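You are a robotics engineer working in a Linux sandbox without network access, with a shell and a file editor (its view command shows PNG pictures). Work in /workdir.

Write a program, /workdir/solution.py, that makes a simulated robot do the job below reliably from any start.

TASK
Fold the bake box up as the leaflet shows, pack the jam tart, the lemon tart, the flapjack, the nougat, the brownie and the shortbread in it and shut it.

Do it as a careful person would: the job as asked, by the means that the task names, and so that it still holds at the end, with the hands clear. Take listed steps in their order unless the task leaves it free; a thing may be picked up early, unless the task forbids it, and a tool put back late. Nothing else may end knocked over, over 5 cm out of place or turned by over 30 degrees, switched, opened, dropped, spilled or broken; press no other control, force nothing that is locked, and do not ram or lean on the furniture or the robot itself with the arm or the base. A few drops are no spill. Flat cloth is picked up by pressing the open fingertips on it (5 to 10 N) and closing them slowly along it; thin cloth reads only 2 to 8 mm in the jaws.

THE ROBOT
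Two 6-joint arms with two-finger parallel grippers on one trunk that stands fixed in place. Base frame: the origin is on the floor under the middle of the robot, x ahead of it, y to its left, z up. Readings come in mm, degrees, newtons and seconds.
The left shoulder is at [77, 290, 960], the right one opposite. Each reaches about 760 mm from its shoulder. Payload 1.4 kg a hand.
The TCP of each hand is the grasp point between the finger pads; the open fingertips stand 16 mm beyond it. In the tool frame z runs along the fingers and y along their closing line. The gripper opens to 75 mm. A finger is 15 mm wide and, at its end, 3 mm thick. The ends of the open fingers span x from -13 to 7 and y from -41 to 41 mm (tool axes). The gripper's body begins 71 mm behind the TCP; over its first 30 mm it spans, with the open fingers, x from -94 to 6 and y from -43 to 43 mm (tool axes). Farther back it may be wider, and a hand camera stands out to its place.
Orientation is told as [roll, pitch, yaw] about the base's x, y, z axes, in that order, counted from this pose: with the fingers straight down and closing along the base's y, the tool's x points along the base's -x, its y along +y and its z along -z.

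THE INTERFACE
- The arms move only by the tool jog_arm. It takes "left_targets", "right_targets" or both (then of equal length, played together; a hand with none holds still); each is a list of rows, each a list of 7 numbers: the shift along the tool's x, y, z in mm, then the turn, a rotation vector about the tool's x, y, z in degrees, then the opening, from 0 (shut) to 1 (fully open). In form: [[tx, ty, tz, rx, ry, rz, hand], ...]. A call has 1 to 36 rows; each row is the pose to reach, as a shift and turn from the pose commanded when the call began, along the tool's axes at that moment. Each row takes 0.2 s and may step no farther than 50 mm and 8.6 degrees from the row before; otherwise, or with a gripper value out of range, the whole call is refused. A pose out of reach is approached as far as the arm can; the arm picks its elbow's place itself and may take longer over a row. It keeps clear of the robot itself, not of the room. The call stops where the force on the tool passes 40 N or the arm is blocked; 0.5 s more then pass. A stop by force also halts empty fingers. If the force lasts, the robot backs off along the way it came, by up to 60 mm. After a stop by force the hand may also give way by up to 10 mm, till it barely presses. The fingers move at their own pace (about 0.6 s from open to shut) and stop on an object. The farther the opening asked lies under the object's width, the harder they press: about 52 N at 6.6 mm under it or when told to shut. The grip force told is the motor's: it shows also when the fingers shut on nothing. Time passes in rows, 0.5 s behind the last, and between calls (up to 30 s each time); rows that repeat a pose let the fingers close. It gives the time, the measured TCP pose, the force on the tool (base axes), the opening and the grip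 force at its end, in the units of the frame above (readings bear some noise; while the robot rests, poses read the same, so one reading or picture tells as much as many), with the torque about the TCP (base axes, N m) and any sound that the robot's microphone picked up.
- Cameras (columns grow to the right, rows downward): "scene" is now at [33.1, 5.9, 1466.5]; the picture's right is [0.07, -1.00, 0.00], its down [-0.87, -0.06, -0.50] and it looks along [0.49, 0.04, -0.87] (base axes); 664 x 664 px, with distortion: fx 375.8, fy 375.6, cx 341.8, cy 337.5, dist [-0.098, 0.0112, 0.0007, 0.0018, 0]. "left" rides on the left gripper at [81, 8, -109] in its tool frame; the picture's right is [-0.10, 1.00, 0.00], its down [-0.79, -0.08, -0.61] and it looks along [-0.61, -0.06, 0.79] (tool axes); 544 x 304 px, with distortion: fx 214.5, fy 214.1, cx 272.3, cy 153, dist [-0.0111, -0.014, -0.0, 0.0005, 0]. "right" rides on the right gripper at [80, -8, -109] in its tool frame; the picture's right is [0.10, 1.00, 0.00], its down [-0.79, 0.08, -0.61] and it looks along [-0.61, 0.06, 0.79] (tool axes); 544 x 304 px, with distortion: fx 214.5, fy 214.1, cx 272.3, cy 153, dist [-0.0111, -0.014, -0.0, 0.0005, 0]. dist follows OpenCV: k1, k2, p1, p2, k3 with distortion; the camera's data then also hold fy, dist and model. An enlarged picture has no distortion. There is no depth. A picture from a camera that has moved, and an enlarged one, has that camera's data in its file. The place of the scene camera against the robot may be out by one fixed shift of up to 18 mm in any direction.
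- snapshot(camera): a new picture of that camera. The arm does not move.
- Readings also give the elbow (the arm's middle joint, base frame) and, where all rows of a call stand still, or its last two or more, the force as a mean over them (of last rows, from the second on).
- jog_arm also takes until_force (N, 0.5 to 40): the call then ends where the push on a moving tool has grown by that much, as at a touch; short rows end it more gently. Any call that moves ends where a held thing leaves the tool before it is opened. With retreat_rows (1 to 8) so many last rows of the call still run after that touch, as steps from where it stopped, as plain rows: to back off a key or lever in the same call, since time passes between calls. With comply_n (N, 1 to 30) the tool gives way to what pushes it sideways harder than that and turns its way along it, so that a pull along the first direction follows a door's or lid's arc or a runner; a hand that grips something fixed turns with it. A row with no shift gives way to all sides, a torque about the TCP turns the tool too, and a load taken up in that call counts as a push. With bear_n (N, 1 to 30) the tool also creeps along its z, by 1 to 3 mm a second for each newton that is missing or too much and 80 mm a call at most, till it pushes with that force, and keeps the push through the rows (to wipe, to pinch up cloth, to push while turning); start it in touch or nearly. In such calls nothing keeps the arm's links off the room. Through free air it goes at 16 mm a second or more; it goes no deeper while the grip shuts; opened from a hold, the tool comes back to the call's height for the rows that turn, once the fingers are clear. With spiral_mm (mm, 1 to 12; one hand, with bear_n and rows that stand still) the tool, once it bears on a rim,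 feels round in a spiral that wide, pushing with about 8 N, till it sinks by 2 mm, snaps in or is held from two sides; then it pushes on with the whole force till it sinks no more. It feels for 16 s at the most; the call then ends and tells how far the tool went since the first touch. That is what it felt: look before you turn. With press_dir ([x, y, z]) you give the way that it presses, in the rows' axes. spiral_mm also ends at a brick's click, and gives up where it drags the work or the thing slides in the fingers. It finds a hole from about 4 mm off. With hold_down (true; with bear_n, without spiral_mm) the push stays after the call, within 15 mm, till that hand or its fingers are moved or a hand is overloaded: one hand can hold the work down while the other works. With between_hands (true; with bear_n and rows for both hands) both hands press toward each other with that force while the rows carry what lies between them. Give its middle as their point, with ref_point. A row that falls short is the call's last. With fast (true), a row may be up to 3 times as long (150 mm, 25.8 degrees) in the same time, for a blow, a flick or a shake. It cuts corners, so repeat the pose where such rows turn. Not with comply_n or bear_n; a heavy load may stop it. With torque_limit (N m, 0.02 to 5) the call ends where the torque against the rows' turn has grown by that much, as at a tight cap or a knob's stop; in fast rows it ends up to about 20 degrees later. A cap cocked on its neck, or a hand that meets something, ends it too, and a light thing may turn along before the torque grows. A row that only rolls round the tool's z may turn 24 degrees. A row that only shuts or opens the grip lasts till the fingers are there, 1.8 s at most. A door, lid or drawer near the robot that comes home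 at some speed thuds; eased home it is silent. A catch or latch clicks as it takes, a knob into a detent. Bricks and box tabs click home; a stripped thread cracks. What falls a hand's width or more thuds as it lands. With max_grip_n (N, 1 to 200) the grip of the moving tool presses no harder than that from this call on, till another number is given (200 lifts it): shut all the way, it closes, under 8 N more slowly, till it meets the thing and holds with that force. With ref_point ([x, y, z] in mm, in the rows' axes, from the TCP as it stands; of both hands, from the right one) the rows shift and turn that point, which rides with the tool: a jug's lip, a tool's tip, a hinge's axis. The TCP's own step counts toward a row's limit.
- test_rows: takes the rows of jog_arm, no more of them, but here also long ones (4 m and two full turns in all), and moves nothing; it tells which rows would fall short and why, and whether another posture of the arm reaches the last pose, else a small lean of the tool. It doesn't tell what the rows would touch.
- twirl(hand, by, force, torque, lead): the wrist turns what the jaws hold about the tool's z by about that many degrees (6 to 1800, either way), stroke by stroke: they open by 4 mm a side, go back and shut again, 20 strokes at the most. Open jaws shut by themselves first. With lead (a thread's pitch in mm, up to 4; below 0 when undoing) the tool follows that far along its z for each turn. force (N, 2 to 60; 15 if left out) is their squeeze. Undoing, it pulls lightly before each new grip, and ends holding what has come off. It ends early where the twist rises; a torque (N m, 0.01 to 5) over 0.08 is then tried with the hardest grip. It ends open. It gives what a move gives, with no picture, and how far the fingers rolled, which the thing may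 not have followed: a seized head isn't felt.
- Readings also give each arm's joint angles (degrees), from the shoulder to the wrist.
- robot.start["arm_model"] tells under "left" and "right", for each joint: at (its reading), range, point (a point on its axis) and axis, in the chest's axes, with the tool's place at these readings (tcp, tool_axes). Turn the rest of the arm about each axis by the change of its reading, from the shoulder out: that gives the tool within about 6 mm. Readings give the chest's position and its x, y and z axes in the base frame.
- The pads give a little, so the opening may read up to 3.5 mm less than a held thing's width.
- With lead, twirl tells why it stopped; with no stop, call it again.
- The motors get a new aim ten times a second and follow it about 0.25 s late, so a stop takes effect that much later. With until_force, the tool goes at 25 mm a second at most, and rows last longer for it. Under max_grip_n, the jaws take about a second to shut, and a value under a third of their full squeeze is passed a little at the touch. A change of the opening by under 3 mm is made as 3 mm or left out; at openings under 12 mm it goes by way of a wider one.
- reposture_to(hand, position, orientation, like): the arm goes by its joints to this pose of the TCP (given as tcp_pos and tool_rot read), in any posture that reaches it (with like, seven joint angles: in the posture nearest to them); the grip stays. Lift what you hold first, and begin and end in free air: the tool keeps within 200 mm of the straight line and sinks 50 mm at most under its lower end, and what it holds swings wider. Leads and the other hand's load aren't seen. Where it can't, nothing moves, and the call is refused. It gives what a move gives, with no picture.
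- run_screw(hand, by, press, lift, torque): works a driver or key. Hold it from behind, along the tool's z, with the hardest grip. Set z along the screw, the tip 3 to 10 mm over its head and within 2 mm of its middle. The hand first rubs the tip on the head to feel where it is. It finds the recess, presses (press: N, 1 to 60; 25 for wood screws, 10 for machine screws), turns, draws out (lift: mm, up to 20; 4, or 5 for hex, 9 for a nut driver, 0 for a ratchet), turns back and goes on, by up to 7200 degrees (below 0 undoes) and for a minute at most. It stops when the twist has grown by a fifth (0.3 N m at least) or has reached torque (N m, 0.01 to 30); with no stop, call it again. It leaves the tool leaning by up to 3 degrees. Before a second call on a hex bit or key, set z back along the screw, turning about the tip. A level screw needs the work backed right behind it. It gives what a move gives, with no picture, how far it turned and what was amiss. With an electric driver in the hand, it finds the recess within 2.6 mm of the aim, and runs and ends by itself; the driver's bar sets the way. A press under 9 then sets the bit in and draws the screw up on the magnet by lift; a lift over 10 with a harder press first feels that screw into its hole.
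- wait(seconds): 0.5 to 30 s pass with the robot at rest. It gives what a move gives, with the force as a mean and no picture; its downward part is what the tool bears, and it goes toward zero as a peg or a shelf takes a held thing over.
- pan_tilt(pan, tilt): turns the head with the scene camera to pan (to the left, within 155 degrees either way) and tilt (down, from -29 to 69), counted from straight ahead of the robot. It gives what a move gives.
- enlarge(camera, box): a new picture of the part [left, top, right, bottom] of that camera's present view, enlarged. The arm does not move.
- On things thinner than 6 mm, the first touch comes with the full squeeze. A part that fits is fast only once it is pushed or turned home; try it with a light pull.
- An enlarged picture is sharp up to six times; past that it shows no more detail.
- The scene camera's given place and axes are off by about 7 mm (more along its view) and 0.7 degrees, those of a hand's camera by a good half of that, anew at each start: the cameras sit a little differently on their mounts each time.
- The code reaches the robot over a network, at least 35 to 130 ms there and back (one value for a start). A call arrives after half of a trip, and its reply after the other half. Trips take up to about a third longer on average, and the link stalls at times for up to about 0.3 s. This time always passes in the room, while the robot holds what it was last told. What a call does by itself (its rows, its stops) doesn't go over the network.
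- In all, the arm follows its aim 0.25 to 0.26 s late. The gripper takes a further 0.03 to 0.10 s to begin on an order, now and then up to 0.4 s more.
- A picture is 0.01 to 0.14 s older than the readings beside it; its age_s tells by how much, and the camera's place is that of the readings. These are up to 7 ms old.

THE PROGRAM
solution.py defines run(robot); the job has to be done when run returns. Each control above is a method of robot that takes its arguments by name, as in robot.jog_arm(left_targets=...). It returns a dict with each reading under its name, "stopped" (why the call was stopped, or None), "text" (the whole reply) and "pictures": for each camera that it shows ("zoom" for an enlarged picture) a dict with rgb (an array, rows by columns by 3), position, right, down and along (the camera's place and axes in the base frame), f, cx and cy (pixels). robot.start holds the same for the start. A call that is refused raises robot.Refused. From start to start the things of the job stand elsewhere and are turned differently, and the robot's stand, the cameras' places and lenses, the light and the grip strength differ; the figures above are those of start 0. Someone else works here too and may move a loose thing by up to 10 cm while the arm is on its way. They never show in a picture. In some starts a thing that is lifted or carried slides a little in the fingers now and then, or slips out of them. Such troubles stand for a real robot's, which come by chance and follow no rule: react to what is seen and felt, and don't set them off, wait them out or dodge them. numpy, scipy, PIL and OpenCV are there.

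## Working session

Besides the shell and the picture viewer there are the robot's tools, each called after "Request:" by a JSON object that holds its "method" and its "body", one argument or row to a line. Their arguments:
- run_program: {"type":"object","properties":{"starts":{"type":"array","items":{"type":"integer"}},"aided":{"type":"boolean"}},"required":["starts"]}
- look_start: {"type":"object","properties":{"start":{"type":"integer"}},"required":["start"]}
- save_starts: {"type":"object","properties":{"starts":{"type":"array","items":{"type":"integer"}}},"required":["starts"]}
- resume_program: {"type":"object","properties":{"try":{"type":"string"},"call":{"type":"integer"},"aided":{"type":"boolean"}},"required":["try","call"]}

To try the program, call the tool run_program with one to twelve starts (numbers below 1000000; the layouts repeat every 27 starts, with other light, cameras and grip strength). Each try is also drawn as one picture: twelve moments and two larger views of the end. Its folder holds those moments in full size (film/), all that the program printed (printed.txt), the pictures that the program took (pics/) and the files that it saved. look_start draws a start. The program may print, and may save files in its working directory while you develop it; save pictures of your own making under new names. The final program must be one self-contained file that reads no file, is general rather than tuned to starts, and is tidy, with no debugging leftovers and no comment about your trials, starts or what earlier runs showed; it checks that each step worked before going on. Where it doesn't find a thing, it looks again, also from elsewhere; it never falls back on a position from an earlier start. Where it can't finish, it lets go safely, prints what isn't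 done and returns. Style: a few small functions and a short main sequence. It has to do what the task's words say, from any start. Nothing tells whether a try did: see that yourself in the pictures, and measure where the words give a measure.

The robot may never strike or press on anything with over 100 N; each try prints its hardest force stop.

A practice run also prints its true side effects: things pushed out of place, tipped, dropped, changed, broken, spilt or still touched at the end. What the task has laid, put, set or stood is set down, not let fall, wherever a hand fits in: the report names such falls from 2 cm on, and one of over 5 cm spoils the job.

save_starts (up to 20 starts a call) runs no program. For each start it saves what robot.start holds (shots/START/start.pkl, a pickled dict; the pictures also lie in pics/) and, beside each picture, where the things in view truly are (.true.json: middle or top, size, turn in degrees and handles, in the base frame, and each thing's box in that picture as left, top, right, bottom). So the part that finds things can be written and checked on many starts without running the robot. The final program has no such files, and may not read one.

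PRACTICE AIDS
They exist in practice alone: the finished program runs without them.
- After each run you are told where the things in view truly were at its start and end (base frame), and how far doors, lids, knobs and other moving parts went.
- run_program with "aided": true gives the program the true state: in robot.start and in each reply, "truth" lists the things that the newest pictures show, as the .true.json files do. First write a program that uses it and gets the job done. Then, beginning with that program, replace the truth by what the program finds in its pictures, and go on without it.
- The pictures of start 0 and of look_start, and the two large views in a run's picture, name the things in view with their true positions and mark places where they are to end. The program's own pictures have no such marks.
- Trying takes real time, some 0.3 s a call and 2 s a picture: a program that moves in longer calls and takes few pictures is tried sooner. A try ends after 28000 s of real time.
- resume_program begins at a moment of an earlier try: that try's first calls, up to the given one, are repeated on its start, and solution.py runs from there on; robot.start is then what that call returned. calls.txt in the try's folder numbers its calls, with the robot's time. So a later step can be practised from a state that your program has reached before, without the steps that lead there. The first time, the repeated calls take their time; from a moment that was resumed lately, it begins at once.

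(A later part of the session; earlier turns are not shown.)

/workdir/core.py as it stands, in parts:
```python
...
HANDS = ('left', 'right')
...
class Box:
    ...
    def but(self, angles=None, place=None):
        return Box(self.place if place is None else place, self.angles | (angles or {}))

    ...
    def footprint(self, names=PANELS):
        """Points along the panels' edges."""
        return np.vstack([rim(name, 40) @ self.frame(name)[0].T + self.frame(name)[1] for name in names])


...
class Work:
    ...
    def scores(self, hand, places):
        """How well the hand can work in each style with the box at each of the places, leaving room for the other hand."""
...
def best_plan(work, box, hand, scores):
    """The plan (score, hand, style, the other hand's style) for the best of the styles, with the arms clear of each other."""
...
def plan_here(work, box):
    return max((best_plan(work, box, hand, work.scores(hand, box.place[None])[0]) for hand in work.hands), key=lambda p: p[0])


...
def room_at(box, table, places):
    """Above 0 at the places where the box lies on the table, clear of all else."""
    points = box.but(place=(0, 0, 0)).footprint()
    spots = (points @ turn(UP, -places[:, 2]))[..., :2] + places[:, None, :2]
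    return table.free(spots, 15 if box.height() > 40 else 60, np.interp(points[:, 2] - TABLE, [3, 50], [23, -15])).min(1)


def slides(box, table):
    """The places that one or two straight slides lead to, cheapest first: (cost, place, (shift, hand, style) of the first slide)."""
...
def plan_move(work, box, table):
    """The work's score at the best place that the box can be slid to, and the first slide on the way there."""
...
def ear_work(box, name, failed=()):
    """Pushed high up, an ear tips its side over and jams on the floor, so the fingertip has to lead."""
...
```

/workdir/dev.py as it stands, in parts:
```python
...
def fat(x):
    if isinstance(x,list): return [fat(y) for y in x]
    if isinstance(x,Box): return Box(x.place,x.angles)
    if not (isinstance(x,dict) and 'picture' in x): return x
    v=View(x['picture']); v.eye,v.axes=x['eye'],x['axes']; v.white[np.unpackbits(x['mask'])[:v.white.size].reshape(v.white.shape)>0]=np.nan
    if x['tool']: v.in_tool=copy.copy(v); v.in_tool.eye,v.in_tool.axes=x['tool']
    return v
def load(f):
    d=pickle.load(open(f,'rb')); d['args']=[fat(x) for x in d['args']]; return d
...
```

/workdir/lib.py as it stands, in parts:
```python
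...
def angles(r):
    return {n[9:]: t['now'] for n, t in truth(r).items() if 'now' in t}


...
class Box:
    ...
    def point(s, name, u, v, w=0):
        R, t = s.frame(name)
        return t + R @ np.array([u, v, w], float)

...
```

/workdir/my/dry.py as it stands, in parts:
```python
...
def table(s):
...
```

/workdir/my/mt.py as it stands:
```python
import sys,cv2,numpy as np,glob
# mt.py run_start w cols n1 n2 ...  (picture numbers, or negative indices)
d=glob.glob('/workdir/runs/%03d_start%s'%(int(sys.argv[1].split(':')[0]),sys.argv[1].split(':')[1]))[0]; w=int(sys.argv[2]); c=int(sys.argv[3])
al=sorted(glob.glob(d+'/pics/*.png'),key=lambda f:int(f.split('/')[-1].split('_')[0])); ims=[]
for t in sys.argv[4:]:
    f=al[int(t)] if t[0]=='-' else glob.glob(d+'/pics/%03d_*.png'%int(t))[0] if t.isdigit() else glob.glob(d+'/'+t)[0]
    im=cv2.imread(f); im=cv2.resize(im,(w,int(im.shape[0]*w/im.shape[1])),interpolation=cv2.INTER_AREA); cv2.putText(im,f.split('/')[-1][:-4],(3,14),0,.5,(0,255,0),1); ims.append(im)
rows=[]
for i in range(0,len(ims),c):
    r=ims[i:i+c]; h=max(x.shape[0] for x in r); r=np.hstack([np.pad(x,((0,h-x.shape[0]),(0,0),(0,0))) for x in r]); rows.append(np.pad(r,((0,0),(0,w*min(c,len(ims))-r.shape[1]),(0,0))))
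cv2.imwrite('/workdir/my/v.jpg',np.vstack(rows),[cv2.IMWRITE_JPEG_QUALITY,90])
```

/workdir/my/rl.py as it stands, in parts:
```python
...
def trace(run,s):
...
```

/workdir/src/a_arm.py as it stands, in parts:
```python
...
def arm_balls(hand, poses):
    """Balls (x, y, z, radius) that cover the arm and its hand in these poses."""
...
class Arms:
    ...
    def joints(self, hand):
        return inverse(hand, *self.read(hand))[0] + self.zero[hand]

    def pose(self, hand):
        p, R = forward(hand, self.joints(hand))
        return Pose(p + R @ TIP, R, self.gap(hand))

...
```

```bash
cd /workdir; grep -E 'plan|==|TROUBLE|STOP' runs/086_start221/log.txt | awk '!/STOP/ || ++n<8' | cut -c1-190 | head -70
```

```text
  0 #0 07:19 == get_ready () |  [499 241 -39   0] 
 94 #48 07:22 == fold_flap ('right side', 85) |   
 94 #48 plan 4 -> 24 (array([-60.,  40.,   0.]), 'left', (180, 180, -36)) |   
123 #58 plan 24 left (-1, 0, 30) None |   
150 #69 plan 24 left (-1, 0, 30) None |   
178 #80 plan 24 left (-1, 0, 30) None |   
207 #91 plan 24 left (-1, 0, 30) None |   
236 #104 plan 24 left (-1, 0, 30) None |   
270 #117 07:26 == fold_flap ('left side', 85) |   
270 #117 plan 10 -> 25 (array([ 40., -20.,   0.]), 'left', ('right side', -1, 15)) |   
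295 #127 plan -2 -> 25 (array([  0.,   0., -50.]), 'left', ('right side', -1, 15)) |   
318 #137 plan 25 left (1, 0, 0) None |   
341 #148 plan 25 left (1, 0, 0) None |   
356 #153 STOP stopped in row 16 (left hand): the held thing left the tool; the commanded pose is now the | LS 37 [491 268 -91   0] g 48.3 f 0
368 #162 plan 25 left (1, 0, 0) None |   
394 #175 plan 24 left (1, 0, 0) None |   
424 #188 07:29 == fold_ear ('right front ear',) |   
424 #188 plan -14 -> 23 (array([-20., 120., -80.]), 'left', ('right side', -1, 0)) |   
454 #198 plan 6 -> 23 (array([-20., -20.,   0.]), 'left', ('right side', 1, 0)) |   
481 #208 plan 23 left (180, 0, 180, 12) ((40, 215), 210, 30) |   
532 #226 plan 22 left (180, 0.6, 180, 12) ((40, 215), 210, 30) |   
582 #244 07:32 == fold_ear ('right back ear',) |   
582 #244 plan -7 -> -2 (array([-20.,   0., -10.]), 'left', ('right side', 1, 0)) |   
610 #254 plan -13 -> -3 (array([  0., -20.,   0.]), 'left', ('right side', 1, 0)) |   
635 #264 plan -3 left (180, 0, 90, 24) ((-40, 215), 120, -20) |   
686 #282 plan 4 -> 13 (array([-80.,  20.,  20.]), 'left', ('right side', 1, 0)) |   
713 #292 plan -8 -> 8 (array([-20.,  20.,  10.]), 'left', ('left side', -1, 0)) |   
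739 #302 plan 8 left (180, 0.6, 60, 24) ((-40, 215), 210, 30) |   
787 #320 07:37 == fold_ear ('left back ear',) |   
787 #320 plan 2 -> 12 (array([80., 20., 20.]), 'left', ('right side', -1, 0)) |   
811 #330 plan -100 -> 21 (array([   0., -160.,   80.]), 'left', ('right side', -1, 15)) |   
834 #340 plan 8 -> 23 (array([ 0.,  0., 20.]), 'left', ('left side', 1, 0)) |   
856 #350 plan 12 -> 23 (array([-20., -20.,  30.]), 'left', ('left side', 1, 0)) |   
880 #360 plan 23 left (180, 0, 180, 12) ((40, -115), 120, 30) |   
929 #378 07:39 == fold_ear ('left front ear',) |   
929 #378 plan 8 right (20, 1, 180, 24) ((40, 100), 120, 0) |   
948 #382 STOP  can: row 24 (row 24: the arm would meet the other arm; short by 21.0 mm and 1.0 degrees) |   g 34.2 f 0
949 #384 STOP  can: row 1 (row 1: the arm would meet the other arm; short by 21.0 mm and 1.0 degrees) |   g 34.2 f 0
951 #386 STOP  can: row 1 (row 1: the arm would meet the other arm; short by 21.0 mm and 1.0 degrees) |   g 34.2 f 0
952 #388 STOP  can: row 1 (row 1: the arm would meet the other arm; short by 33.0 mm and 1.0 degrees) |   g 34.2 f 0
954 #391 STOP  can: row 1 (row 1: the arm would meet the other arm; short by 10.0 mm and 0.0 degrees) |   g 34.2 f 0
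955 #393 STOP  can: row 1 (row 1: the arm would meet the other arm; short by 11.0 mm and 0.0 degrees) |   g 34.2 f 0
978 #424 TROUBLE it found no way there; nothing moved |   
997 #435 07:41 == fold_ear ('left front ear',) |   
997 #435 plan 10 right (20, 1, 180, 24) ((40, 100), 120, 0) |   
1074 #485 plan -20 -> 3 (array([ 40., -20., -30.]), 'left', ('left side', 1, 0)) |   
1099 #495 plan 2 right (90, 0.5, 180, 36) ((-40, 160), 180, -20) |   
1112 #498 TROUBLE the other arm is in the way of the right one |   
1127 #506 07:44 == fold_ear ('left front ear',) |   
1127 #506 plan 3 right (90, 0.5, 180, 36) ((-40, 160), 180, -20) |   
1142 #509 TROUBLE the other arm is in the way of the right one |   
1157 #517 07:44 == fold_ear ('left front ear',) |   
1157 #517 plan 3 right (90, 0.5, 180, 36) ((-40, 160), 180, -20) |   
1172 #520 TROUBLE the other arm is in the way of the right one |   
1186 #528 07:45 == fold_ear ('left front ear',) |   
1186 #528 plan 2 right (90, 0.5, 180, 36) ((-40, 160), 180, -20) |   
1201 #531 TROUBLE the other arm is in the way of the right one |   
```

```bash
cd /workdir; cat my/p193.py; ls runs/086_start221/*.state; cat src/b_box.py; grep -n "class TableMap" -A48 src/c_*.py | cut -d- -f3- 
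```

```text
import sys; sys.path.insert(0,'/workdir')
import dev,core,pickle,glob
from core import *
core.note=lambda *a:0
d='/workdir/runs/084_start193/'
x=pickle.load(open(d+'fixed.state','rb')); table=x['table']
for place in ((462,114,-40),(442,135,-41),(411,91,-40),(511,271,-40),(524,256,-43)):
    box=Box(place); w=push_work(box)
    print(place,'room',room_at(box,table,box.place[None]))
    for h in HANDS:
        s=w.scores(h,box.place[None])[0]
        print('  ',h,[round(float(max(v for v,st in zip(s,w.styles) if st[0]==hd))) for hd in (0,90,180,270)])
    for side in SIDES:
        f=flap_work(box,side); print('  ',side,plan_here(f,box),plan_move(f,box,table))
runs/086_start221/0048_93.9.state
runs/086_start221/0117_270.5.state
runs/086_start221/0188_424.5.state
runs/086_start221/0244_582.2.state
runs/086_start221/0320_786.8.state
runs/086_start221/0378_928.8.state
runs/086_start221/0435_997.1.state
runs/086_start221/0506_1127.0.state
runs/086_start221/0517_1157.0.state
runs/086_start221/0528_1186.0.state
runs/086_start221/fixed.state

def mirrored(points):
    return points + [(-u, v) for u, v in points[::-1]]


def die_line():
    """The panels of the flat blank (u to its right, v toward its lid): parent, point on the crease, way out, outline."""
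    panels = {
        'base': (None, (0, 0), (0, 0), mirrored([(91.5, -76.5), (91.5, 76.5)])),
        'front wall': ('base', (0, -76.5), (0, -1), mirrored([(91.5, -123.7), (91.5, -76.5)])),
        'wall top': ('front wall', (0, -123.7), (0, -1), mirrored([(87.5, -130.4), (87.5, -123.7)])),
        'inner wall': ('wall top', (0, -130.4), (0, -1),
                       mirrored([(32, -174.3), (35, -177.5), (64, -177.5), (67, -174.3), (85, -174.3), (87.5, -130.4)])),
        'back wall': ('base', (0, 76.5), (0, 1), mirrored([(91.5, 76.5), (91.5, 123.7)])),
        'lid': ('back wall', (0, 123.7), (0, 1), mirrored([(88, 123.7), (88, 267)])),
        'lid flap': ('lid', (0, 267), (0, 1), mirrored([(81, 267), (72, 305)]))}
    for side, s in (('left', -1), ('right', 1)):
        for name, parent, at, out, outline in (
                ('side', 'base', (91.5, 0), (1, 0), [(91.5, -73.3), (138.7, -73.3), (138.7, 73.3), (91.5, 73.3)]),
                ('front ear', side + ' side', (115.7, -73.3), (0, -1),
                 [(94.5, -132), (126, -132), (137, -111), (137, -73.3), (94.5, -73.3)]),
                ('back ear', side + ' side', (115.7, 73.3), (0, 1),
                 [(94.5, 73.3), (137, 73.3), (137, 107), (127, 126.5), (94.5, 126.5)]),
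                ('lid wing', 'lid', (88, 207), (1, 0),
                 [(88, 128), (95, 130), (103, 135), (115, 151), (126, 172), (126, 245), (88, 260)])):
            panels[side + ' ' + name] = (parent, (s * at[0], at[1]), (s * out[0], out[1]), [(s * u, v) for u, v in outline[::s]])
    return {name: (parent, np.array([*at, 0.0]), np.array([*out, 0.0]), np.array(outline, float))
            for name, (parent, at, out, outline) in panels.items()}


PANELS = die_line()
SIDES, EARS, WINGS = ([name for name in PANELS if name.endswith(kind)] for kind in ('side', 'ear', 'wing'))


class Box:
    """The blank's place (x, y, yaw) on the table and the angle of each crease."""

    def __init__(self, place, angles=None):
        self.place = np.array(place, float)
        self.angles = {name: 0.0 for name in PANELS} | (angles or {})
        self.frames = {'base': (turn(UP, self.place[2]), np.array([*self.place[:2], TABLE + CARD / 2]))}

    def but(self, angles=None, place=None):
        return Box(self.place if place is None else place, self.angles | (angles or {}))

    def frame(self, name):
        if name not in self.frames:
            parent, at, out, _ = PANELS[name]
            (R, t), fold = self.frame(parent), turn((out[1], -out[0], 0), self.angles[name])
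            self.frames[name] = R @ fold, t + R @ (at - fold @ at)
        return self.frames[name]

    def at(self, u, v, height=0.0):
        """The point so high over the table at these coordinates of the base."""
        R, t = self.frame('base')
        return t + R @ [u, v, height - CARD / 2]

    def crease(self, name):
        """A crease's middle, the way its flap points when unfolded, and the way it folds."""
        parent, at, out, _ = PANELS[name]
        R, t = self.frame(parent)
        return t + R @ at, R @ out, R[:, 2]

    def bend(self, name):
        """A flap's angle; the two creases of the wall top count as one."""
        return self.angles[name] + (self.angles['inner wall'] if name == 'wall top' else 0)

    def loose(self):
        """The creases that do not keep their angle exactly: the folded ones, and the ears on a folded side."""
        folded = {name for name in PANELS if abs(self.bend(name)) > 4}
        return [name for name in PANELS if name in folded or PANELS[name][0] in folded & {*SIDES, 'wall top'}]

    def balls(self, without=()):
        """Small balls along all edges that stand up from the table."""
        points = [[0, 0, 0]]
        for name in PANELS.keys() - set(without):
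            R, t = self.frame(name)
            points += [p for p in rim(name, 10) @ R.T + t if p[2] > TABLE + 10]
        return np.c_[points, np.full(len(points), 1.5)]

    def height(self):
        return self.footprint()[:, 2].max() - TABLE

    def footprint(self, names=PANELS):
        """Points along the panels' edges."""
        return np.vstack([rim(name, 40) @ self.frame(name)[0].T + self.frame(name)[1] for name in names])


def rim(name, step):
    corners = np.c_[PANELS[name][3], np.zeros(len(PANELS[name][3]))]
    return np.vstack([np.linspace(a, b, 1 + int(np.linalg.norm(a - b) / step), endpoint=False)
                      for a, b in zip(corners, np.roll(corners, 1, 0))])


def family(name):
    """A panel and all that hangs on it."""
    return [name] + [n for child in PANELS if PANELS[child][0] == name for n in family(child)]
src/c_see.py:265:class TableMap:
    """The wooden top round the blank, and the other things on it."""

    def __init__(self, view, blank):
        self.grid = grid = level_grid((500, 100, TABLE), 700, 4)
        colours = np.log(cv2.GaussianBlur(view.colours(grid), (0, 0), 1) + 10)
        warmth, light = colours[..., 0] - colours[..., 2], colours[..., 0]
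        away = -depth_in(np.isfinite(first_hit(blank, view.eye, grid.reshape(-1, 3))).reshape(light.shape))
        ring = (away > 20) & (away < 70)
        free = opened((warmth > 0.35 * np.median(warmth[ring])) & (light > np.median(light[ring]) - 0.4) | (away < 14), 5)
        labels = cv2.connectedComponents(opened(free, 11))[1]
        self.top = depth_in(filled(labels == np.median(labels[away < 0])))
        self.things = depth_in(filled(opened((self.top > 20) & (free == 0) & np.isfinite(view.sample(view.project(grid))), 4)))

    def lookup(self, field, points):
        return map_coordinates(field, np.moveaxis(points - self.grid[0, 0, :2], -1, 0) / 4, order=1, cval=-99)

    def on_top(self, points):
        return self.lookup(self.top, points)

    def free(self, points, overhang, berth):
        """Above 0 at the points (x, y) that are on the top, or nearly, and clear of the other things."""
        return np.minimum(self.lookup(self.top, points) + overhang, self.lookup(-self.things, points) - berth)
```

```bash
cd /workdir; ls runs/086_start221/film; python3 my/mt.py 86:221 700 2 film/00.png film/11.png 2>&1 | tail -2
```

```text
00_0s.png
01_30s.png
02_75s.png
03_129s.png
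04_196s.png
05_278s.png
06_386s.png
07_545s.png
08_721s.png
09_891s.png
10_1045s.png
11_1214s.png
                                                                                                 ~~~~~~~~~~~~~~~~~~^^^
IndexError: list index out of range
```

```bash
cd /workdir; python3 my/mt.py 86:221 650 2 film/00_0s.png film/10_1045s.png; cat > my/p221.py <<'E'
import sys; sys.path.insert(0,'/workdir')
import dev,core,pickle,glob
from core import *
core.note=lambda *a:0
d='/workdir/runs/086_start221/'
x=pickle.load(open(d+'fixed.state','rb')); table=x['table']
img=np.dstack([(table.top>0)*200,(table.things>0)*255,0*table.top]).astype('u1')
for f in ('0378_928.8','0506_1127.0'):
    s=pickle.load(open(d+f+'.state','rb')); box=dev.fat(s['job']['box'])
    print(box.place,{k:round(v) for k,v in box.angles.items() if v},room_at(box,table,box.place[None]))
    w=ear_work(box,'left front ear')
    print(len(w.styles),plan_here(w,box),plan_move(w,box,table))
    print(sorted(zip(w.costs.round(1),w.styles))[:12])
    o=slides(box,table); print(len(o))
for p in box.footprint(): cv2.circle(img,tuple(int(v) for v in ((p[:2]-table.grid[0,0,:2])/4)[::-1]),1,(255,255,255))
cv2.imwrite('/workdir/my/t.png',cv2.resize(img[::-1,::-1],None,fx=2,fy=2))
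E
python3 my/p221.py
```

```text
[483.7 202.8 -30. ] {'left side': 83, 'left front ear': -38, 'left back ear': 91, 'right side': 89, 'right front ear': 99, 'right back ear': 88} [14.2]
60 (np.float64(8.489699052981225), 'right', (20, 1, 180, 24), ((40, 100), 120, 0)) (np.float64(9.782054170817283), (array([  0., -20.,   0.]), 'left', ('left side', 1, 0)))
[(np.float64(2.2), (180, 0, 180, 12)), (np.float64(3.0), (180, 0.6, 180, 12)), (np.float64(3.6), (180, 0, 180, 24)), (np.float64(4.4), (120, 0, 180, 12)), (np.float64(4.8), (180, 0.6, 180, 24)), (np.float64(4.9), (150, 0, 0, 0)), (np.float64(5.1), (90, 0.5, 180, 12)), (np.float64(5.2), (180, 0, 150, 24)), (np.float64(5.8), (180, 0.6, 150, 24)), (np.float64(7.3), (90, 0.5, 180, 24)), (np.float64(7.3), (120, 0, 150, 12)), (np.float64(7.7), (180, 0.6, 120, 24))]
488
[510.2 186.6 -58.4] {'left side': 89, 'left front ear': -26, 'left back ear': 92, 'right side': 90, 'right front ear': 99, 'right back ear': 88} [13.2]
45 (np.float64(3.0035899282415097), 'right', (90, 0.5, 180, 36), ((-40, 160), 180, -20)) (np.float64(4.247886445762489), (array([  0., -20.,   0.]), 'left', ('left side', 1, 0)))
[(np.float64(3.6), (180, 0, 180, 24)), (np.float64(4.7), (150, 0, 180, 12)), (np.float64(4.8), (180, 0.6, 180, 24)), (np.float64(5.1), (150, 0, 0, 0)), (np.float64(7.3), (90, 0.5, 180, 12)), (np.float64(7.3), (90, 0.5, 180, 24)), (np.float64(7.7), (150, 0, 150, 24)), (np.float64(9.1), (90, 0.5, 180, 36)), (np.float64(10.0), (180, 0, 180, 36)), (np.float64(10.6), (90, 0.5, 150, 24)), (np.float64(12.0), (150, 0, 120, 24)), (np.float64(12.3), (150, 0, 150, 12))]
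690
```

View /workdir/my/v.jpg

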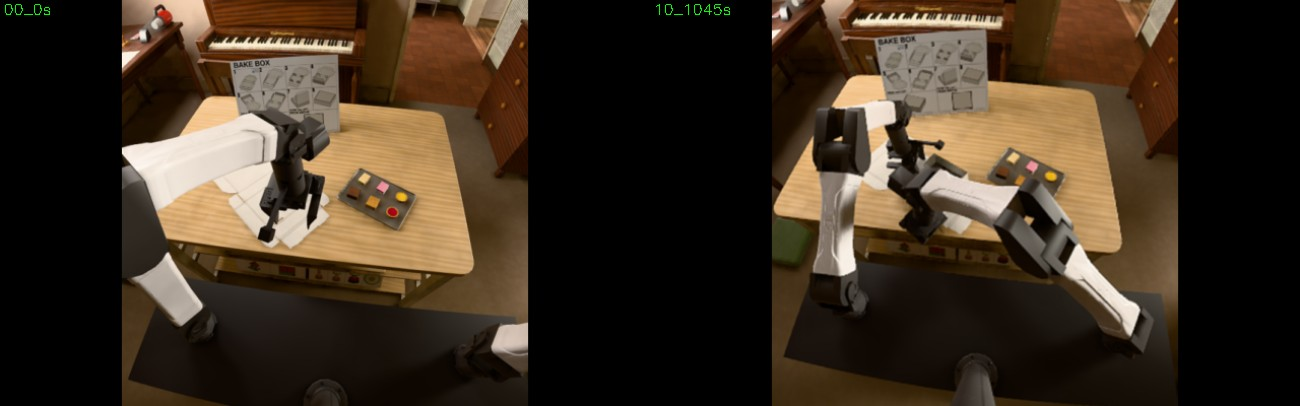

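View /workdir/my/t.png

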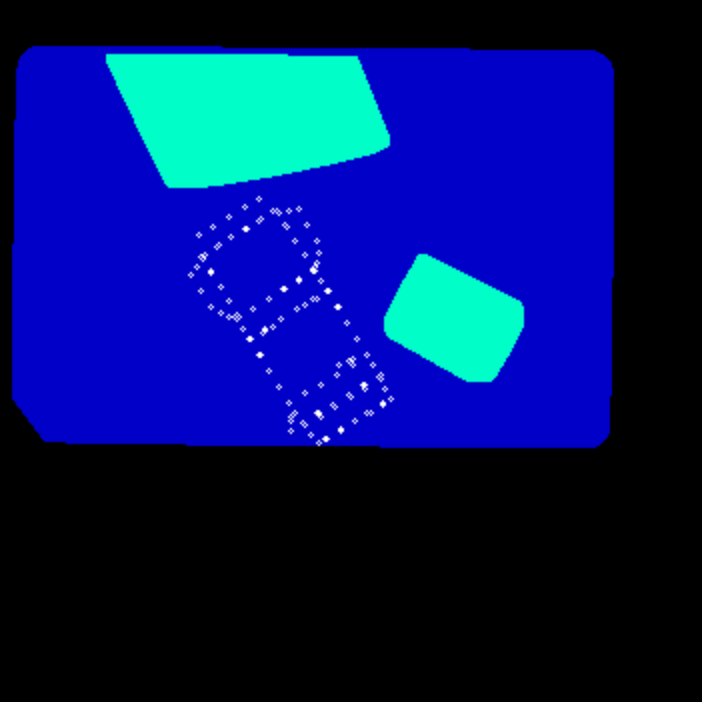

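```bash
cd /workdir; grep -E 'LFE' runs/086_start221/log.txt | cut -c1-150 | head -20; cat > my/p221.py <<'E'
import sys; sys.path.insert(0,'/workdir')
import dev,core,pickle,glob
from core import *
core.note=lambda *a:0
d='/workdir/runs/086_start221/'
x=pickle.load(open(d+'fixed.state','rb')); table=x['table']
s=pickle.load(open(d+'0378_928.8.state','rb')); box=dev.fat(s['job']['box'])
w=ear_work(box,'left front ear')
P=np.array([(x,y,a) for x in range(330,600,30) for y in range(0,460,40) for a in range(-180,180,15)],float)
P=P[room_at(box,table,P)>0]; print(len(P))
o=slides(box,table); OP=np.array([x[1] for x in o])
res=[]
for h in HANDS:
    S=w.scores(h,P)
    for i in np.argsort(-S.max(1))[:14]:
        pl=best_plan(w,box.but(place=P[i]),h,S[i]); dd=np.abs((OP-P[i]+180)%360-180).sum(1); j=dd.argmin()
        print(P[i],round(S[i].max()),round(pl[0]),pl[1:],'near',round(dd[j]),'cost %.1f'%o[j][0])
E
python3 my/p221.py
```

```text
408 #180   tilted | LFE -13 LS 142 LBE -13  g 33.6 f 6
416 #182   over 33.8 [1.9, 0.3, 28.4] | LFE -77 LS 161 LBE -77  g 33.3 f 3
424 #188   s15 0.90 [ 0 -1  0] LS=93 !LFE=-5 !LBE=-1 !RBE=-23 | LFE -38 LS 93 LBE -38  
454 #198   s16 0.96 [2 0 0] LFE=-39 LBE=-38 |   
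686 #282   s22 0.83 [   1    0 -360] !LS=116 LFE=-44 !LBE=-53 !RS=71 RBE=67 | RBE 62 [533 318 154   0] 
997 #435   s31 0.97 [0 0 0] LFE=-38 |  [468 204 -29   0] 
1054 #476   swept | LFE -20 LS 77  
1074 #485   s32 0.96 [-1  0  0] LFE=-25 | LFE -25 LS 92 [461 206 -28   0] 
1127 #506   s34 0.97 [-1  0  0] LFE=-26 |   
1157 #517   s35 0.97 [-1 -1  1] LFE=-26 |   
1186 #528   s36 0.97 [0 0 0] LFE=-26 |  [500 185 -57   0] 
1214 #535 07:45 END cpu 113 {'IW': 0, 'WT': 0, 'LFE': -25, 'FW': 0, 'LS': 90, 'RFE': 97, 'RS': 89, 'LBE': 92, 'LLW': 0, 'BW': 0, 'LID': 0, 'LF': 0, 'R
212
[480. 160. -90.] 0 -6 ('left', (20, 1, 90, 36), ((40, 0), 180, 30)) near 7 cost 8.2
[480. 200. -90.] 0 -8 ('left', (20, 1, 90, 36), ((40, -115), 120, 30)) near 7 cost 8.1
[510. 160. -90.] 0 -8 ('left', (20, 1, 90, 36), ((40, -115), 120, 30)) near 9 cost 7.9
[510. 200. -90.] -3 -8 ('left', (20, 1, 90, 36), ((40, -115), 120, 30)) near 9 cost 8.0
[510. 240. -75.] -3 -8 ('left', (20, 1, 90, 36), ((40, -115), 120, 30)) near 14 cost 7.2
[480. 240. -90.] -4 -8 ('left', (20, 1, 90, 36), ((40, -115), 120, 30)) near 7 cost 8.6
[510. 240. -90.] -4 -8 ('left', (20, 1, 90, 36), ((40, -115), 120, 30)) near 9 cost 8.2
[450. 240.   0.] -7 -26 ('left', (150, 0, 60, 24), ((40, -115), 60, 30)) near 9 cost 6.5
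[480. 240.   0.] -8 -95 ('left', (150, 0, 60, 24), None) near 7 cost 6.2
[ 510.  200. -105.] -8 -24 ('left', (90, 0.5, 90, 12), ((40, -115), 120, 30)) near 14 cost 8.5
[480. 200. -30.] -8 -95 ('left', (180, 0, 150, 24), None) near 7 cost 3.1
[450. 280.   0.] -9 -95 ('left', (150, 0, 60, 24), None) near 9 cost 6.8
[480. 280. -90.] -10 -95 ('left', (90, 0.5, 90, 12), None) near 7 cost 9.4
[510. 240. -30.] -10 -95 ('left', (180, 0, 150, 24), None) near 9 cost 4.2
[480. 200. -30.] 10 10 ('right', (20, 1, 180, 24), ((40, 100), 120, 0)) near 7 cost 3.1
[510. 160. -60.] 5 3 ('right', (90, 0.5, 180, 36), ((-40, 160), 180, -20)) near 9 cost 6.4
[510. 240. -30.] 5 5 ('right', (20, 1, 180, 36), ((-40, 160), 330, 15)) near 9 cost 4.2
[480. 240. -30.] 5 5 ('right', (20, 1, 180, 36), ((40, 100), 120, 0)) near 7 cost 3.9
[510. 200. -45.] 4 4 ('right', (20, 1, 180, 36), ((-40, 160), 60, 15)) near 14 cost 4.2
[510. 240. -45.] -4 -4 ('right', (90, 0.5, 180, 36), ((-40, 160), 30, 30)) near 14 cost 4.7
[540. 200. -45.] -4 -4 ('right', (120, 0, 150, 24), ((-40, 160), 30, 30)) near 24 cost 4.7
[480. 240. -15.] -4 -4 ('right', (0, 1, 120, 36), ((40, 100), 90, 0)) near 12 cost 5.7
[480. 280. -15.] -7 -7 ('right', (20, 1, 180, 36), ((40, 100), 120, 0)) near 12 cost 4.9
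[510. 280. -15.] -9 -9 ('right', (20, 1, 180, 36), ((-40, 160), 300, 0)) near 14 cost 5.2
[510. 240.  15.] -10 -10 ('right', (180, 0, 150, 24), ((-40, 160), 300, 0)) near 14 cost 7.8
[480. 280. -30.] -11 -11 ('right', (20, 1, 180, 36), ((-40, 160), 120, 0)) near 7 cost 4.8
[450. 280.   0.] -15 -15 ('right', (0, 1, 120, 36), ((40, 100), 90, 0)) near 9 cost 6.8
[540. 240.  15.] -15 -15 ('right', (180, 0, 120, 36), ((-40, 160), 30, 0)) near 12 cost 7.6
```

```bash
cd /workdir/my; cat > p221b.py <<'E'
from rl import *
for n,name,A,box,true,food in trace(86,221):
    if 380<=n<=478 and name=='jog_arm' and n%3==0:
        a,b=arm_balls('left',[A.pose('left')]),arm_balls('right',[A.pose('right')])
        M=cdist(a[:,:3],b[:,:3])-a[:,3:]-b[:,3]; i,j=np.unravel_index(M.argmin(),M.shape)
        print(n,round(M.min()),i if i<12 else HAND[i-12],j if j<12 else HAND[j-12],A.pose('right').point.round(),A.joints('right').round())
E
python3 p221b.py; cd ..; grep -c "meet the other arm" runs/08[3-6]_*/log.txt | grep -v ':0'; grep -E "meet the other" runs/086_start221/log.txt | cut -c1-110 | awk 'NR%4==0'; grep -hE " over .*(LS|RS) 1" runs/08[56]_*/log.txt | cut -d'|' -f2 | cut -c1-32 | tr '\n' ';'
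```

```text
381 504 0 1 [ 307. -349. 1071.] [-22. -18.  98.  76.  24. -46.]
384 41 3 [ -94.   55. -100.] [363. 173. 865.] [ 59.  56.  47.  53.   0. -18.]
393 39 3 [ -94.   55. -100.] [360. 175. 863.] [ 59.  56.  47.  52.   0. -18.]
399 40 3 [ -94.   55. -100.] [361. 175. 863.] [ 59.  56.  47.  52.   0. -18.]
405 40 3 [ -94.   55. -100.] [361. 175. 862.] [ 59.  56.  47.  52.   0. -18.]
411 40 3 [ -94.   55. -100.] [361. 175. 862.] [ 59.  56.  47.  52.   0. -18.]
417 40 3 [ -94.   55. -100.] [361. 175. 862.] [ 59.  56.  47.  52.   0. -18.]
423 40 3 [ -94.   55. -100.] [361. 175. 862.] [ 59.  56.  47.  52.   0. -18.]
426 40 3 [ -94.   55. -100.] [361. 175. 862.] [ 59.  56.  47.  52.   0. -18.]
429 504 0 1 [ 309. -350. 1075.] [-22. -18.  97.  76.  24. -46.]
438 504 0 1 [ 309. -350. 1075.] [-22. -18.  97.  76.  24. -46.]
441 43 3 [ -94.   55. -100.] [355. 173. 865.] [ 59.  54.  49.  52.   0. -18.]
450 41 3 [ -94.   55. -100.] [342. 183. 850.] [ 61.  55.  51.  49.  -0. -18.]
456 41 3 [ -94.   55. -100.] [343. 183. 850.] [ 61.  55.  51.  49.  -0. -18.]
462 41 3 [ -94.   55. -100.] [343. 183. 850.] [ 61.  55.  52.  49.  -0. -18.]
468 41 3 [ -94.   55. -100.] [343. 183. 850.] [ 61.  55.  52.  48.  -0. -18.]
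474 65 3 10 [333. 181. 786.] [ 62.  63.  50.  56.   9. -88.]
477 96 3 [ -94.  -55. -100.] [386. 161. 812.] [ 58.  50.  72.  34.   2. -86.]
runs/084_start190/log.txt:2
runs/086_start221/log.txt:38
951 #386 STOP  can: row 1 (row 1: the arm would meet the other arm; short by 21.0 mm and 1.0 degrees) |   g 34
957 #395 STOP  can: row 1 (row 1: the arm would meet the other arm; short by 12.0 mm and 0.0 degrees) |   g 34
963 #403 STOP  can: row 1 (row 1: the arm would meet the other arm; short by 14.0 mm and 0.0 degrees) |   g 34
969 #411 STOP  can: row 1 (row 1: the arm would meet the other arm; short by 12.0 mm and 0.0 degrees) |   g 34
975 #419 STOP  can: row 1 (row 1: the arm would meet the other arm; short by 13.0 mm and 0.0 degrees) |   g 34
1018 #441 STOP  can: row 1 (row 1: the arm would meet the other arm; short by 23.0 mm and 1.0 degrees) |   g 3
1024 #450 STOP  can: row 1 (row 1: the arm would meet the other arm; short by 11.0 mm and 0.0 degrees) |   g 3
1030 #458 STOP  can: row 1 (row 1: the arm would meet the other arm; short by 13.0 mm and 0.0 degrees) |   g 3
1036 #466 STOP  can: row 1 (row 1: the arm would meet the other arm; short by 12.0 mm and 0.0 degrees) |   g 3
 RBE -78 RS 162 RFE -77  g 35.9 ; LS 144 LBE -21 LFE -21  g 32.5 ; LS 151 LBE -46 LFE -46  g 36.7 ; LFE -28 LS 147 LBE -28  g 36.2 ; RFE -26 RS 145 RBE -26  g 33.5 ; RFE -63 RS 159 RBE -63  g 36.2 ; LFE -31 LS 149 LBE -32  g 36.0 ; RFE -36 RS 151 RBE -37  g 35.0 ; RFE -79 RS 162 RBE -79  g 36.1 ; LFE -24 LS 145 LBE -24  g 36.5 ; LFE -30 LS 147 LBE -30  g 36.3 ; LFE -41 LS 152 LBE -42  g 34.5 ; RFE -74 RS 162 RBE -74  g 35.2 ; LFE -50 LS 153 LBE -50  g 35.4 ; RS 151 RFE -36 RBE -37  g 34.6 ; LFE -29 LS 149 LBE -29  g 29.3 ; RFE -61 RS 159 RBE -62  g 35.6 ; LFE -35 LS 150 LBE -35  g 35.9 ; RS 144 RFE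 -23 RBE -23  g 34.3 ; RFE -74 RS 162 RBE -75  g 35.8 ; LFE -38 LS 151 LBE -38  g 35.0 ; RFE -46 RS 154 RBE -46  g 35.7 ; LS 120 [393 209  43   0] g 33.4; LFE -61 LS 156 LBE -61  g 36.5 ; RFE -48 RS 154 RBE -48  g 34.6 ; LS 161 LFE -78 LBE -78  g 36.1 ; RBE -25 RS 145 RFE -25  g 34.4 ; RBE -77 RS 160 RFE -77  g 37.0 ; LFE -28 LS 146 LBE -28  g 34.2 ; LFE -76 LS 160 LBE -76  g 36.7 ; LFE -28 LS 147 LBE -28  g 34.6 ; RFE -20 RS 143 RBE -20  g 29.1 ; RFE -65 RS 160 RBE -66  g 35.7 ; LFE -28 LS 148 LBE -28  g 33.9 ; RFE -50 RS 155 RBE -50  g 34.8 ; LS 162 LFE -77 LBE -78  g 36.7 ; LFE -58 LS 157 LBE -58  g 35.4 ; RBE -42 RS 152 RFE -41  g 35.4 ; RFE -28 RS 149 RBE -29  g 34.4 ; LFE -29 LS 149 LBE -29  g 34.2 ; RFE -62 RS 159 RBE -62  g 35.3 ; LFE -32 LS 149 LBE -32  g 35.9 ; RFE -77 RS 162 RBE -78  g 35.8 ; LFE -77 LS 161 LBE -77  g 33.3 ; RFE -58 RS 158 RBE -59  g 36.2 ; LFE -26 LS 146 LBE -26  g 35.8 ; RFE -33 RS 150 RBE -34  g 34.5 ; LFE -23 LS 144 LBE -23  g 35.4 ; LFE -43 LS 150 LBE -43  g 36.9 ; RBE -45 RS 153 RFE -44  g 35.3 ; LFE -47 LS 152 LBE -47  g 35.3 ; RFE -23 RS 146 RBE -23  g 31.5 ; LFE -35 LS 151 LBE -36  g 36.0 ; RFE -12 RS 140 RBE -12  g 29.4 ; RFE -28 RS 146 RBE -28  g 37.2 ; LFE -24 LS 145 LBE -24  g 35.7 ;
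```

```bash
cd /workdir/my; grep -E "meet the other" ../runs/084_start190/log.txt | cut -c1-120; cat > cl.py <<'E'
from rl import *
import collections
res=collections.defaultdict(list)
def cls(i): return 'up' if i<5 else 'fore' if i<12 else 'cam' if HAND[i-12,0]>8 else 'fing' if FINGER_SIDE[i-12] else 'body'
C=np.array([cls(i) for i in range(12+len(HAND))]); K=['up','fore','body','cam','fing']
for d in sorted(glob.glob('/workdir/runs/08[456]_*')):
    run,s=int(d.split('/')[-1][:3]),int(d.split('start')[1]); best={}
    for n,name,A,box,true,food in trace(run,s):
        if name!='jog_arm' or n<50: continue
        if A.reply['left_tcp_pos'][2]>950 or A.reply['right_tcp_pos'][2]>1000: continue
        a,b=arm_balls('left',[A.pose('left')]),arm_balls('right',[A.pose('right')])
        M=cdist(a[:,:3],b[:,:3])-a[:,3:]-b[:,3]
        for k in K:
            for l in K:
                key=tuple(sorted((k,l))); v=M[C==k][:,C==l].min()
                if v<best.get(key,(999,))[0]: best[key]=(round(v),s,n)
    for k,v in best.items(): res[k].append(v)
for k,v in res.items(): print(k,sorted(v)[:5])
E
time python3 cl.py
```

```text
   TEXT right hand out of reach, approached as far as the arm can: row 9 (row 9: the arm would meet the other arm; short
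1212 #489 STOP  can: row 9 (row 9: the arm would meet the other arm; short by 6.0 mm and 2.0 degrees) | IW 63 WT 94 BW 2
('up', 'up') [(240, 208, 343), (253, 194, 420), (260, 191, 192), (260, 209, 219), (267, 207, 159)]
('fore', 'up') [(41, 208, 343), (46, 194, 420), (55, 221, 443), (58, 209, 197), (71, 236, 295)]
('body', 'up') [(35, 221, 443), (71, 236, 295), (81, 209, 197), (85, 208, 345), (88, 194, 420)]
('cam', 'up') [(120, 214, 260), (122, 209, 238), (123, 211, 176), (131, 215, 225), (134, 208, 190)]
('fing', 'up') [(79, 221, 426), (119, 236, 295), (122, 209, 197), (132, 211, 229), (138, 194, 249)]
('fore', 'fore') [(32, 215, 448), (33, 194, 420), (35, 190, 492), (35, 208, 343), (53, 199, 731)]
('body', 'fore') [(31, 221, 306), (52, 209, 413), (52, 214, 416), (54, 215, 448), (54, 236, 419)]
('cam', 'fore') [(23, 195, 433), (46, 208, 343), (48, 194, 325), (49, 199, 359), (50, 203, 184)]
('fing', 'fore') [(53, 221, 306), (71, 195, 433), (81, 215, 449), (83, 208, 343), (86, 214, 416)]
('body', 'body') [(33, 209, 413), (33, 241, 378), (35, 236, 419), (36, 194, 420), (37, 214, 415)]
('body', 'cam') [(12, 221, 270), (42, 196, 357), (42, 200, 349), (42, 208, 331), (43, 199, 455)]
('body', 'fing') [(39, 215, 448), (40, 194, 420), (42, 190, 495), (45, 195, 432), (45, 209, 413)]
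('cam', 'cam') [(48, 208, 231), (50, 242, 251), (51, 202, 457), (51, 203, 238), (52, 198, 412)]
('cam', 'fing') [(28, 221, 275), (53, 214, 277), (55, 209, 238), (55, 236, 226), (56, 213, 226)]
('fing', 'fing') [(43, 208, 343), (52, 194, 420), (54, 190, 495), (57, 211, 245), (64, 192, 192)]
real	0m8.073s
user	0m7.116s
sys	0m0.247s
```

```bash
cd /workdir; cat src/f_pack.py src/g_shut.py
```

```text
PAD, PLAY = np.array([-3, 0, 11.0]), 20


def pick_pose(name, spot, twist, lean):
    """The open jaws round a pastry that lies at the spot."""
    length, width, height = FOOD[name][:3]
    return Pose(spot[:3] + height / 2 * UP, aim(spot[3] + twist, lean, 0), PLAY + (length if twist % 180 else width), tool_point=PAD)


def best_pick(job, hand, name, liked=15, facing=None):
    """How well this hand can take the pastry, and in which style."""
    things = np.vstack([job.box.balls()] + [[*(spot[:3] + 9 * UP), 21] for n, spot in job.food.items() if n != name])
    options = []
    for twist, lean in itertools.product(range(0, 360, 15 if 'tart' in name else 90), range(-20, 46, 5)):
        pose = pick_pose(name, job.food[name], twist, lean)
        cost = 0.3 * abs(lean - liked) + (FOOD[name].length + PLAY - pose.gap) + 2 * max(0, 6 - room_round(pose, things))
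        cost += 0 if facing is None else 0.2 * np.linalg.norm(spin_of(facing.T @ pose.R))
        options.append((min(reach(hand, [pose, pose.shifted(50 * UP)]), 20) - cost, (twist, lean)))
    return max(options)


def in_box(box, spot):
    """A spot's coordinates (u, v) on the box's base, or None where it lies outside."""
    R, t = box.frame('base')
    place = ((spot[:3] - t) @ R)[:2]
    return place if np.all(np.abs(place) < [88, 74]) else None


def free_slot(job, name):
    """The pastry's own slot, or the nearest free place where another pastry has come to lie on it."""
    places = np.array([FOOD[name].slot, *itertools.product(range(-54, 55, 6), range(-36, 37, 6))])
    room = cdist(places, [*job.packed.values(), (999, 999)]).min(1)
    return places[np.argmax(np.minimum(room, 46) - 0.03 * np.linalg.norm(places - places[0], axis=1))]


def slot_pose(box, name, slot, twist, lean, gap):
    return Pose(box.at(*slot, CARD + FOOD[name].height / 2), aim(box.place[2] + twist, lean, 0), gap, tool_point=PAD)


def slot_work(box, name, slot, hand, liked):
    """The ways to set a pastry down, at best with the lean that it was taken with."""
    def keys(box, *style):
        return [slot_pose(box, name, slot, *style, FOOD[name].length + 6).shifted(height * UP) for height in (0, 62)]
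    styles = {(twist, lean): 0.5 * abs(lean - liked) for twist in range(0, 360, 90) for lean in range(-5, 41, 5)}
    return Work(box, keys, styles, (), hands=[hand])


def close_lightly(arms, hand, pose, lag):
    """Shuts the jaws with the least force from the pastry's size on. They go by jerks, so a firm grip is held where it is."""
    size = pose.gap - PLAY
    for force in (1, 1.5, 2):
        arms.follow(hand, [pose, pose], 3, lag)
        for pose.gap, most in ((size + 0.5, 200), (0, force)):
            arms.move(hand, [pose], max_grip_n=most)
        note('  took it - - %.1f' % (size - arms.gap(hand)), hand)
        if arms.gap(hand) < size - 13:
            break
        firm = arms.gap(hand) < size - 4 or arms.reply[hand + '_finger_force'] > 2.8
        if firm:
            pose.gap = arms.gap(hand)
            arms.move(hand, [pose], max_grip_n=200)
        if firm or arms.gap(hand) < size - 1.4:
            return pose.shifted(0 * UP)
        pose = pose.shifted(2 * UP, size + 10)
    raise Trouble('the fingers do not close on the pastry')


def pick_up(job, hand, name, lean):
    """Looks at a pastry from above, feels for what it stands on and takes it in a light grip. Gives the pose and its lean."""
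    arms = job.arms
    above = pick_pose(name, job.food[name], *best_pick(job, hand, name, lean)[1]).shifted(50 * UP, 75)
    arms.travel(hand, above)
    sight = job.look_at_food(hand, name)
    style = best_pick(job, hand, name, lean, above.R)[1]
    pose = pick_pose(name, job.food[name], *style)
    lag = arms.follow(hand, [pose.shifted(35 * UP), pose.shifted(22 * UP)], 3)
    arms.follow(hand, [pose.shifted(-11 * UP)], 3, lag)
    higher = np.clip(arms.pose(hand).p[2] - pose.p[2] + 5, -6, 14)
    note('  felt %.1f' % higher)
    return close_lightly(arms, hand, pose.shifted(higher * sight / max(sight[2], 0.35) - UP), lag), style[1]


def set_down(arms, hand, pose):
    """Lowers a pastry and opens the fingers just as it lands."""
    lag = arms.follow(hand, [pose.shifted(height * UP) for height in (55, 30, 14)], 3)
    way = [pose.shifted(0 * UP)] + [pose.shifted(0 * UP, arms.gap(hand) + 10)] * 4
    way[0].extra = way[1].extra = lag
    note('  put', hand)
    arms.laden = False
    arms.move(hand, way[:1] + way, 7)
    arms.move(hand, [way[1].shifted(60 * UP)], 7, max_grip_n=200)


def best_carrier(job, name, slot):
    """The work at the slot for the hand that best reaches the pastry."""
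    options = []
    for hand in HANDS:
        score, (_, lean) = best_pick(job, hand, name)
        work = slot_work(job.box, name, slot, hand, lean)
        options += [(score + 0.1 * plan_here(work, job.box)[0], hand, work)] * int(score > -15)
    note('picks %s' % [(round(o[0]), o[1]) for o in options])
    if not options:
        raise Trouble(f'no hand reaches the {name}')
    return max(options)[2]


def carry(job, name, slot):
    """Carries a pastry to its slot, just over the walls. If the box is not ready for it, it is put back."""
    arms = job.arms
    hand, style = job.stage(best_carrier(job, name, slot))
    taken, lean = pick_up(job, hand, name, style[1])
    arms.laden, goal = True, slot_pose(job.box, name, slot, *style, taken.gap)
    try:
        arms.travel(hand, goal.shifted(70 * UP), 80)
        job.check_box()
        set_down(arms, hand, goal.shifted(0.2 * abs(lean - style[1]) * UP))
    except Trouble:
        if arms.laden:
            arms.travel(hand, taken.shifted(70 * UP), 80)
            set_down(arms, hand, taken)
        raise
    finally:
        arms.laden = False


def pack(job, name):
    """Puts a pastry in the box, unless it lies there, and sees to it that it has not stayed behind."""
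    slot = in_box(job.box, job.find_food(name)[name])
    if slot is None:
        slot = free_slot(job, name)
        carry(job, name, slot)
        job.food[name] = np.r_[job.box.at(*slot), 0]
        now = job.find_food().get(name)
        if now is not None and in_box(job.box, now) is None:
            raise Trouble(f'the {name} has not come along')
    job.packed[name] = slot


def lift_pose(box, angles, sign, lean, along, gap=26, pull=0):
    """The jaws astride the lid flap, pulling along the lid, with the back wall, the lid and the flap at these angles."""
    box = box.but(dict(zip(('back wall', 'lid', 'lid flap'), angles)))
    R, t = box.frame('lid flap')
    return Pose(t + R @ [along, 281, 0], R @ turn(UP, lean) @ np.column_stack([sign * X, sign * UP, -Y]), gap, pull * box.frame('lid')[0][:, 1])


def lift_approach(box, style):
    """The jaws come down the lid flap as it rests, and narrow once its edge is between them."""
    start = lift_pose(box, (box.angles['back wall'], box.angles['lid'], max(box.angles['lid flap'], 58)), *style)
    return [start.shifted(-away * start.R[:, 2], gap) for away, gap in ((45, 46), (14, 42), (0, 26))]


def lift_work(box):
    def keys(box, *style):
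        return [*lift_approach(box, style)[::2], lift_pose(box, (30, 0, 66), *style), lift_pose(box, (60, 0, 66), *style)]
    return Work(box, keys, jaw_styles((-35, 0, 35)), family('lid'), pin_work(box, {(u, v): (5 - v) / 25 for v in (5, -20) for u in (0, -35, 35)}))


def raise_back(job):
    """Takes the lid by its flap and lifts it taut, so that the back wall stays partly up."""
    if job.box.angles['back wall'] >= 16:
        return
    if job.box.angles['back wall'] + job.box.angles['lid'] < 5:
        fold_flap(job, 'lid flap', 40)
    hand, style = job.stage(lift_work(job.box), 'lid flap')
    way, rest = lift_approach(job.box, style), (job.box.angles['back wall'], job.box.angles['lid'])
    job.hover(hand, way[0])
    job.arms.move(hand, way[:1] + way + [way[-1].shifted(0 * UP, 1)] * 5, 12, max_grip_n=15)
    note('  pinched', hand)
    if not 1.5 < job.arms.gap(hand) < 6:
        raise Trouble('the lid flap is not in the fingers')
    job.creases_at_work = 'back wall', 'lid'
    job.arms.follow(hand, [lift_pose(job.box, (*angles, 66), *style, 1, 4) for angles in np.linspace(rest, (60, 0), 7)], 3)
    job.arms.wait(4)
    note('  lifted', hand)
    way = [lift_pose(job.box, (wall, 0, 60), *style, gap) for wall, gap in [(42, 1), (24, 1)] + [(24, 30)] * 3]
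    job.arms.move(hand, way + [way[-1].shifted(-45 * way[-1].R[:, 2])], 14)
    job.suppose('back wall', 24)
    job.survey()
    job.expect('back wall', 16)


def lid_pose(jaws, lid, gap=72, force=0):
    """The inner finger holds the lid at this angle, and the outer one is behind the back wall."""
    along = np.interp(lid, [0, 55, 66, 90], [122, 60, 53, 48])
    tip = 50 * Y + along * polar(Y, X, lid)
    return jaws(*tip[:2], -30, gap, ((130 / along + force) * polar(X, Y, min(lid + 15, 80)))[:2])


def swing_way(box, jaws):
    """The inner finger pushes the lid's end until the back wall stands. Then it wipes down the lid, so that the box does not tip."""
    way, lid = [], min(box.angles['lid'], 40)
    rest = min(box.angles['back wall'], 85 - lid)
    for wall, back, below in [(rest, 45, 28), *np.linspace((rest, 10, 28), (85 - lid, 5, 22), 10)]:
        tip = 47.2 * polar(-X, Y, wall) + 143.3 * polar(-X, Y, wall + lid) - [back, below, 0]
        way.append(jaws(tip[0], max(tip[1], 12), -30, np.clip(2 * tip[1] - 20, 6, 72)))
    return way + [lid_pose(jaws, lid) for lid in np.linspace(5, 55, 11)]


def shut_work(box):
    def rear_keys(box, *style):
        jaws = Jaws(box, 'back wall', *style)
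        return swing_way(box, jaws)[::5] + [lid_pose(jaws, 90)]

    def front_keys(box, *style):
        jaws = Jaws(box, 'front wall', *style)
        return [jaws(-6, 36, -30, 72), jaws(14, 56, -10, 72), jaws(25, 95, -22, 72)]
    return Work(box, rear_keys, jaw_styles((-20, 0, 20)), PANELS, Work(box, front_keys, jaw_styles((-20, 0, 20)), PANELS))


def shut(job):
    """One hand swings the lid over and holds it; the other props the box, then bends the lid flap in and presses the lid home."""
    arms = job.arms
    raise_back(job)
    rear, style, front_style = job.plan(shut_work(job.box), 'back wall', 'lid')
    front = other(rear)
    ahead = Jaws(job.box, 'front wall', *front_style)
    job.hover(front, ahead(-80, 16, -30, 72, finger=1))
    behind = Jaws(job.box, 'back wall', *style)
    arms.follow(front, [ahead(-80, 16, -30, 72, finger=1), ahead(-68, 10, -30, 72, finger=1)], 2)
    arms.move(front, [ahead(-68, 0, -30, 72, (0, force), finger=1) for force in (0, 12)], 10)
    arms.travel(rear, swing_way(job.box, behind)[0], job.box.height() + 70)
    arms.move(rear, swing_way(job.box, behind), 10)
    zoom(job, 'swung')
    arms.move(front, [ahead(-68, 0, -30, 72, finger=1), ahead(-30, 50, -26, 72), ahead(-36, 57, -10, 72)], 10)
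    lag = arms.follow(rear, [lid_pose(behind, lid, gap) for lid, gap in ((58, 72), (62, 72), (65, 64), (65, 58))], 4)
    zoom(job, 'held')
    tuck = [ahead(inward, 57, -10, 72, (force, 0)) for inward, force in ((-20, 0), (-10, 1), (0, 2), (9, 3), (14, 3), (14, 3))]
    arms.follow(front, tuck, 4)
    zoom(job, 'tucked')
    lag = arms.follow(rear, [lid_pose(behind, lid, 58, 2) for lid in (69, 73)], 12, lag)
    note('  half')
    arms.move(front, [tuck[3]], 4)
    arms.follow(rear, [lid_pose(behind, lid, 58, 2) for lid in (77, 81, 83, 83)], 12, lag)
    zoom(job, 'lowered')
    arms.move(front, [ahead(-15, 60, -14, 72), ahead(-15, 100, -22, 72), ahead(22, 100, -22, 72)], 12)
    zoom(job, 'out')
    arms.move(front, [ahead(22, 50, -22, 72, (0, force)) for force in (3, 3, 8, 8, 16, 16, 16)], 8)
    arms.wait(20)
    arms.move(rear, [lid_pose(behind, 90, 72).shifted(height * UP) for height in (10, 50)], 10)
    arms.move(front, [ahead(22, 50, -22, 72), ahead(22, 100, -22, 72)], 8)
    job.box = job.box.but({name: 90 for name in family('back wall') + EARS})
    job.survey()
    zoom(job, 'end')
    job.expect('lid', 175 - job.box.angles['back wall'])
```

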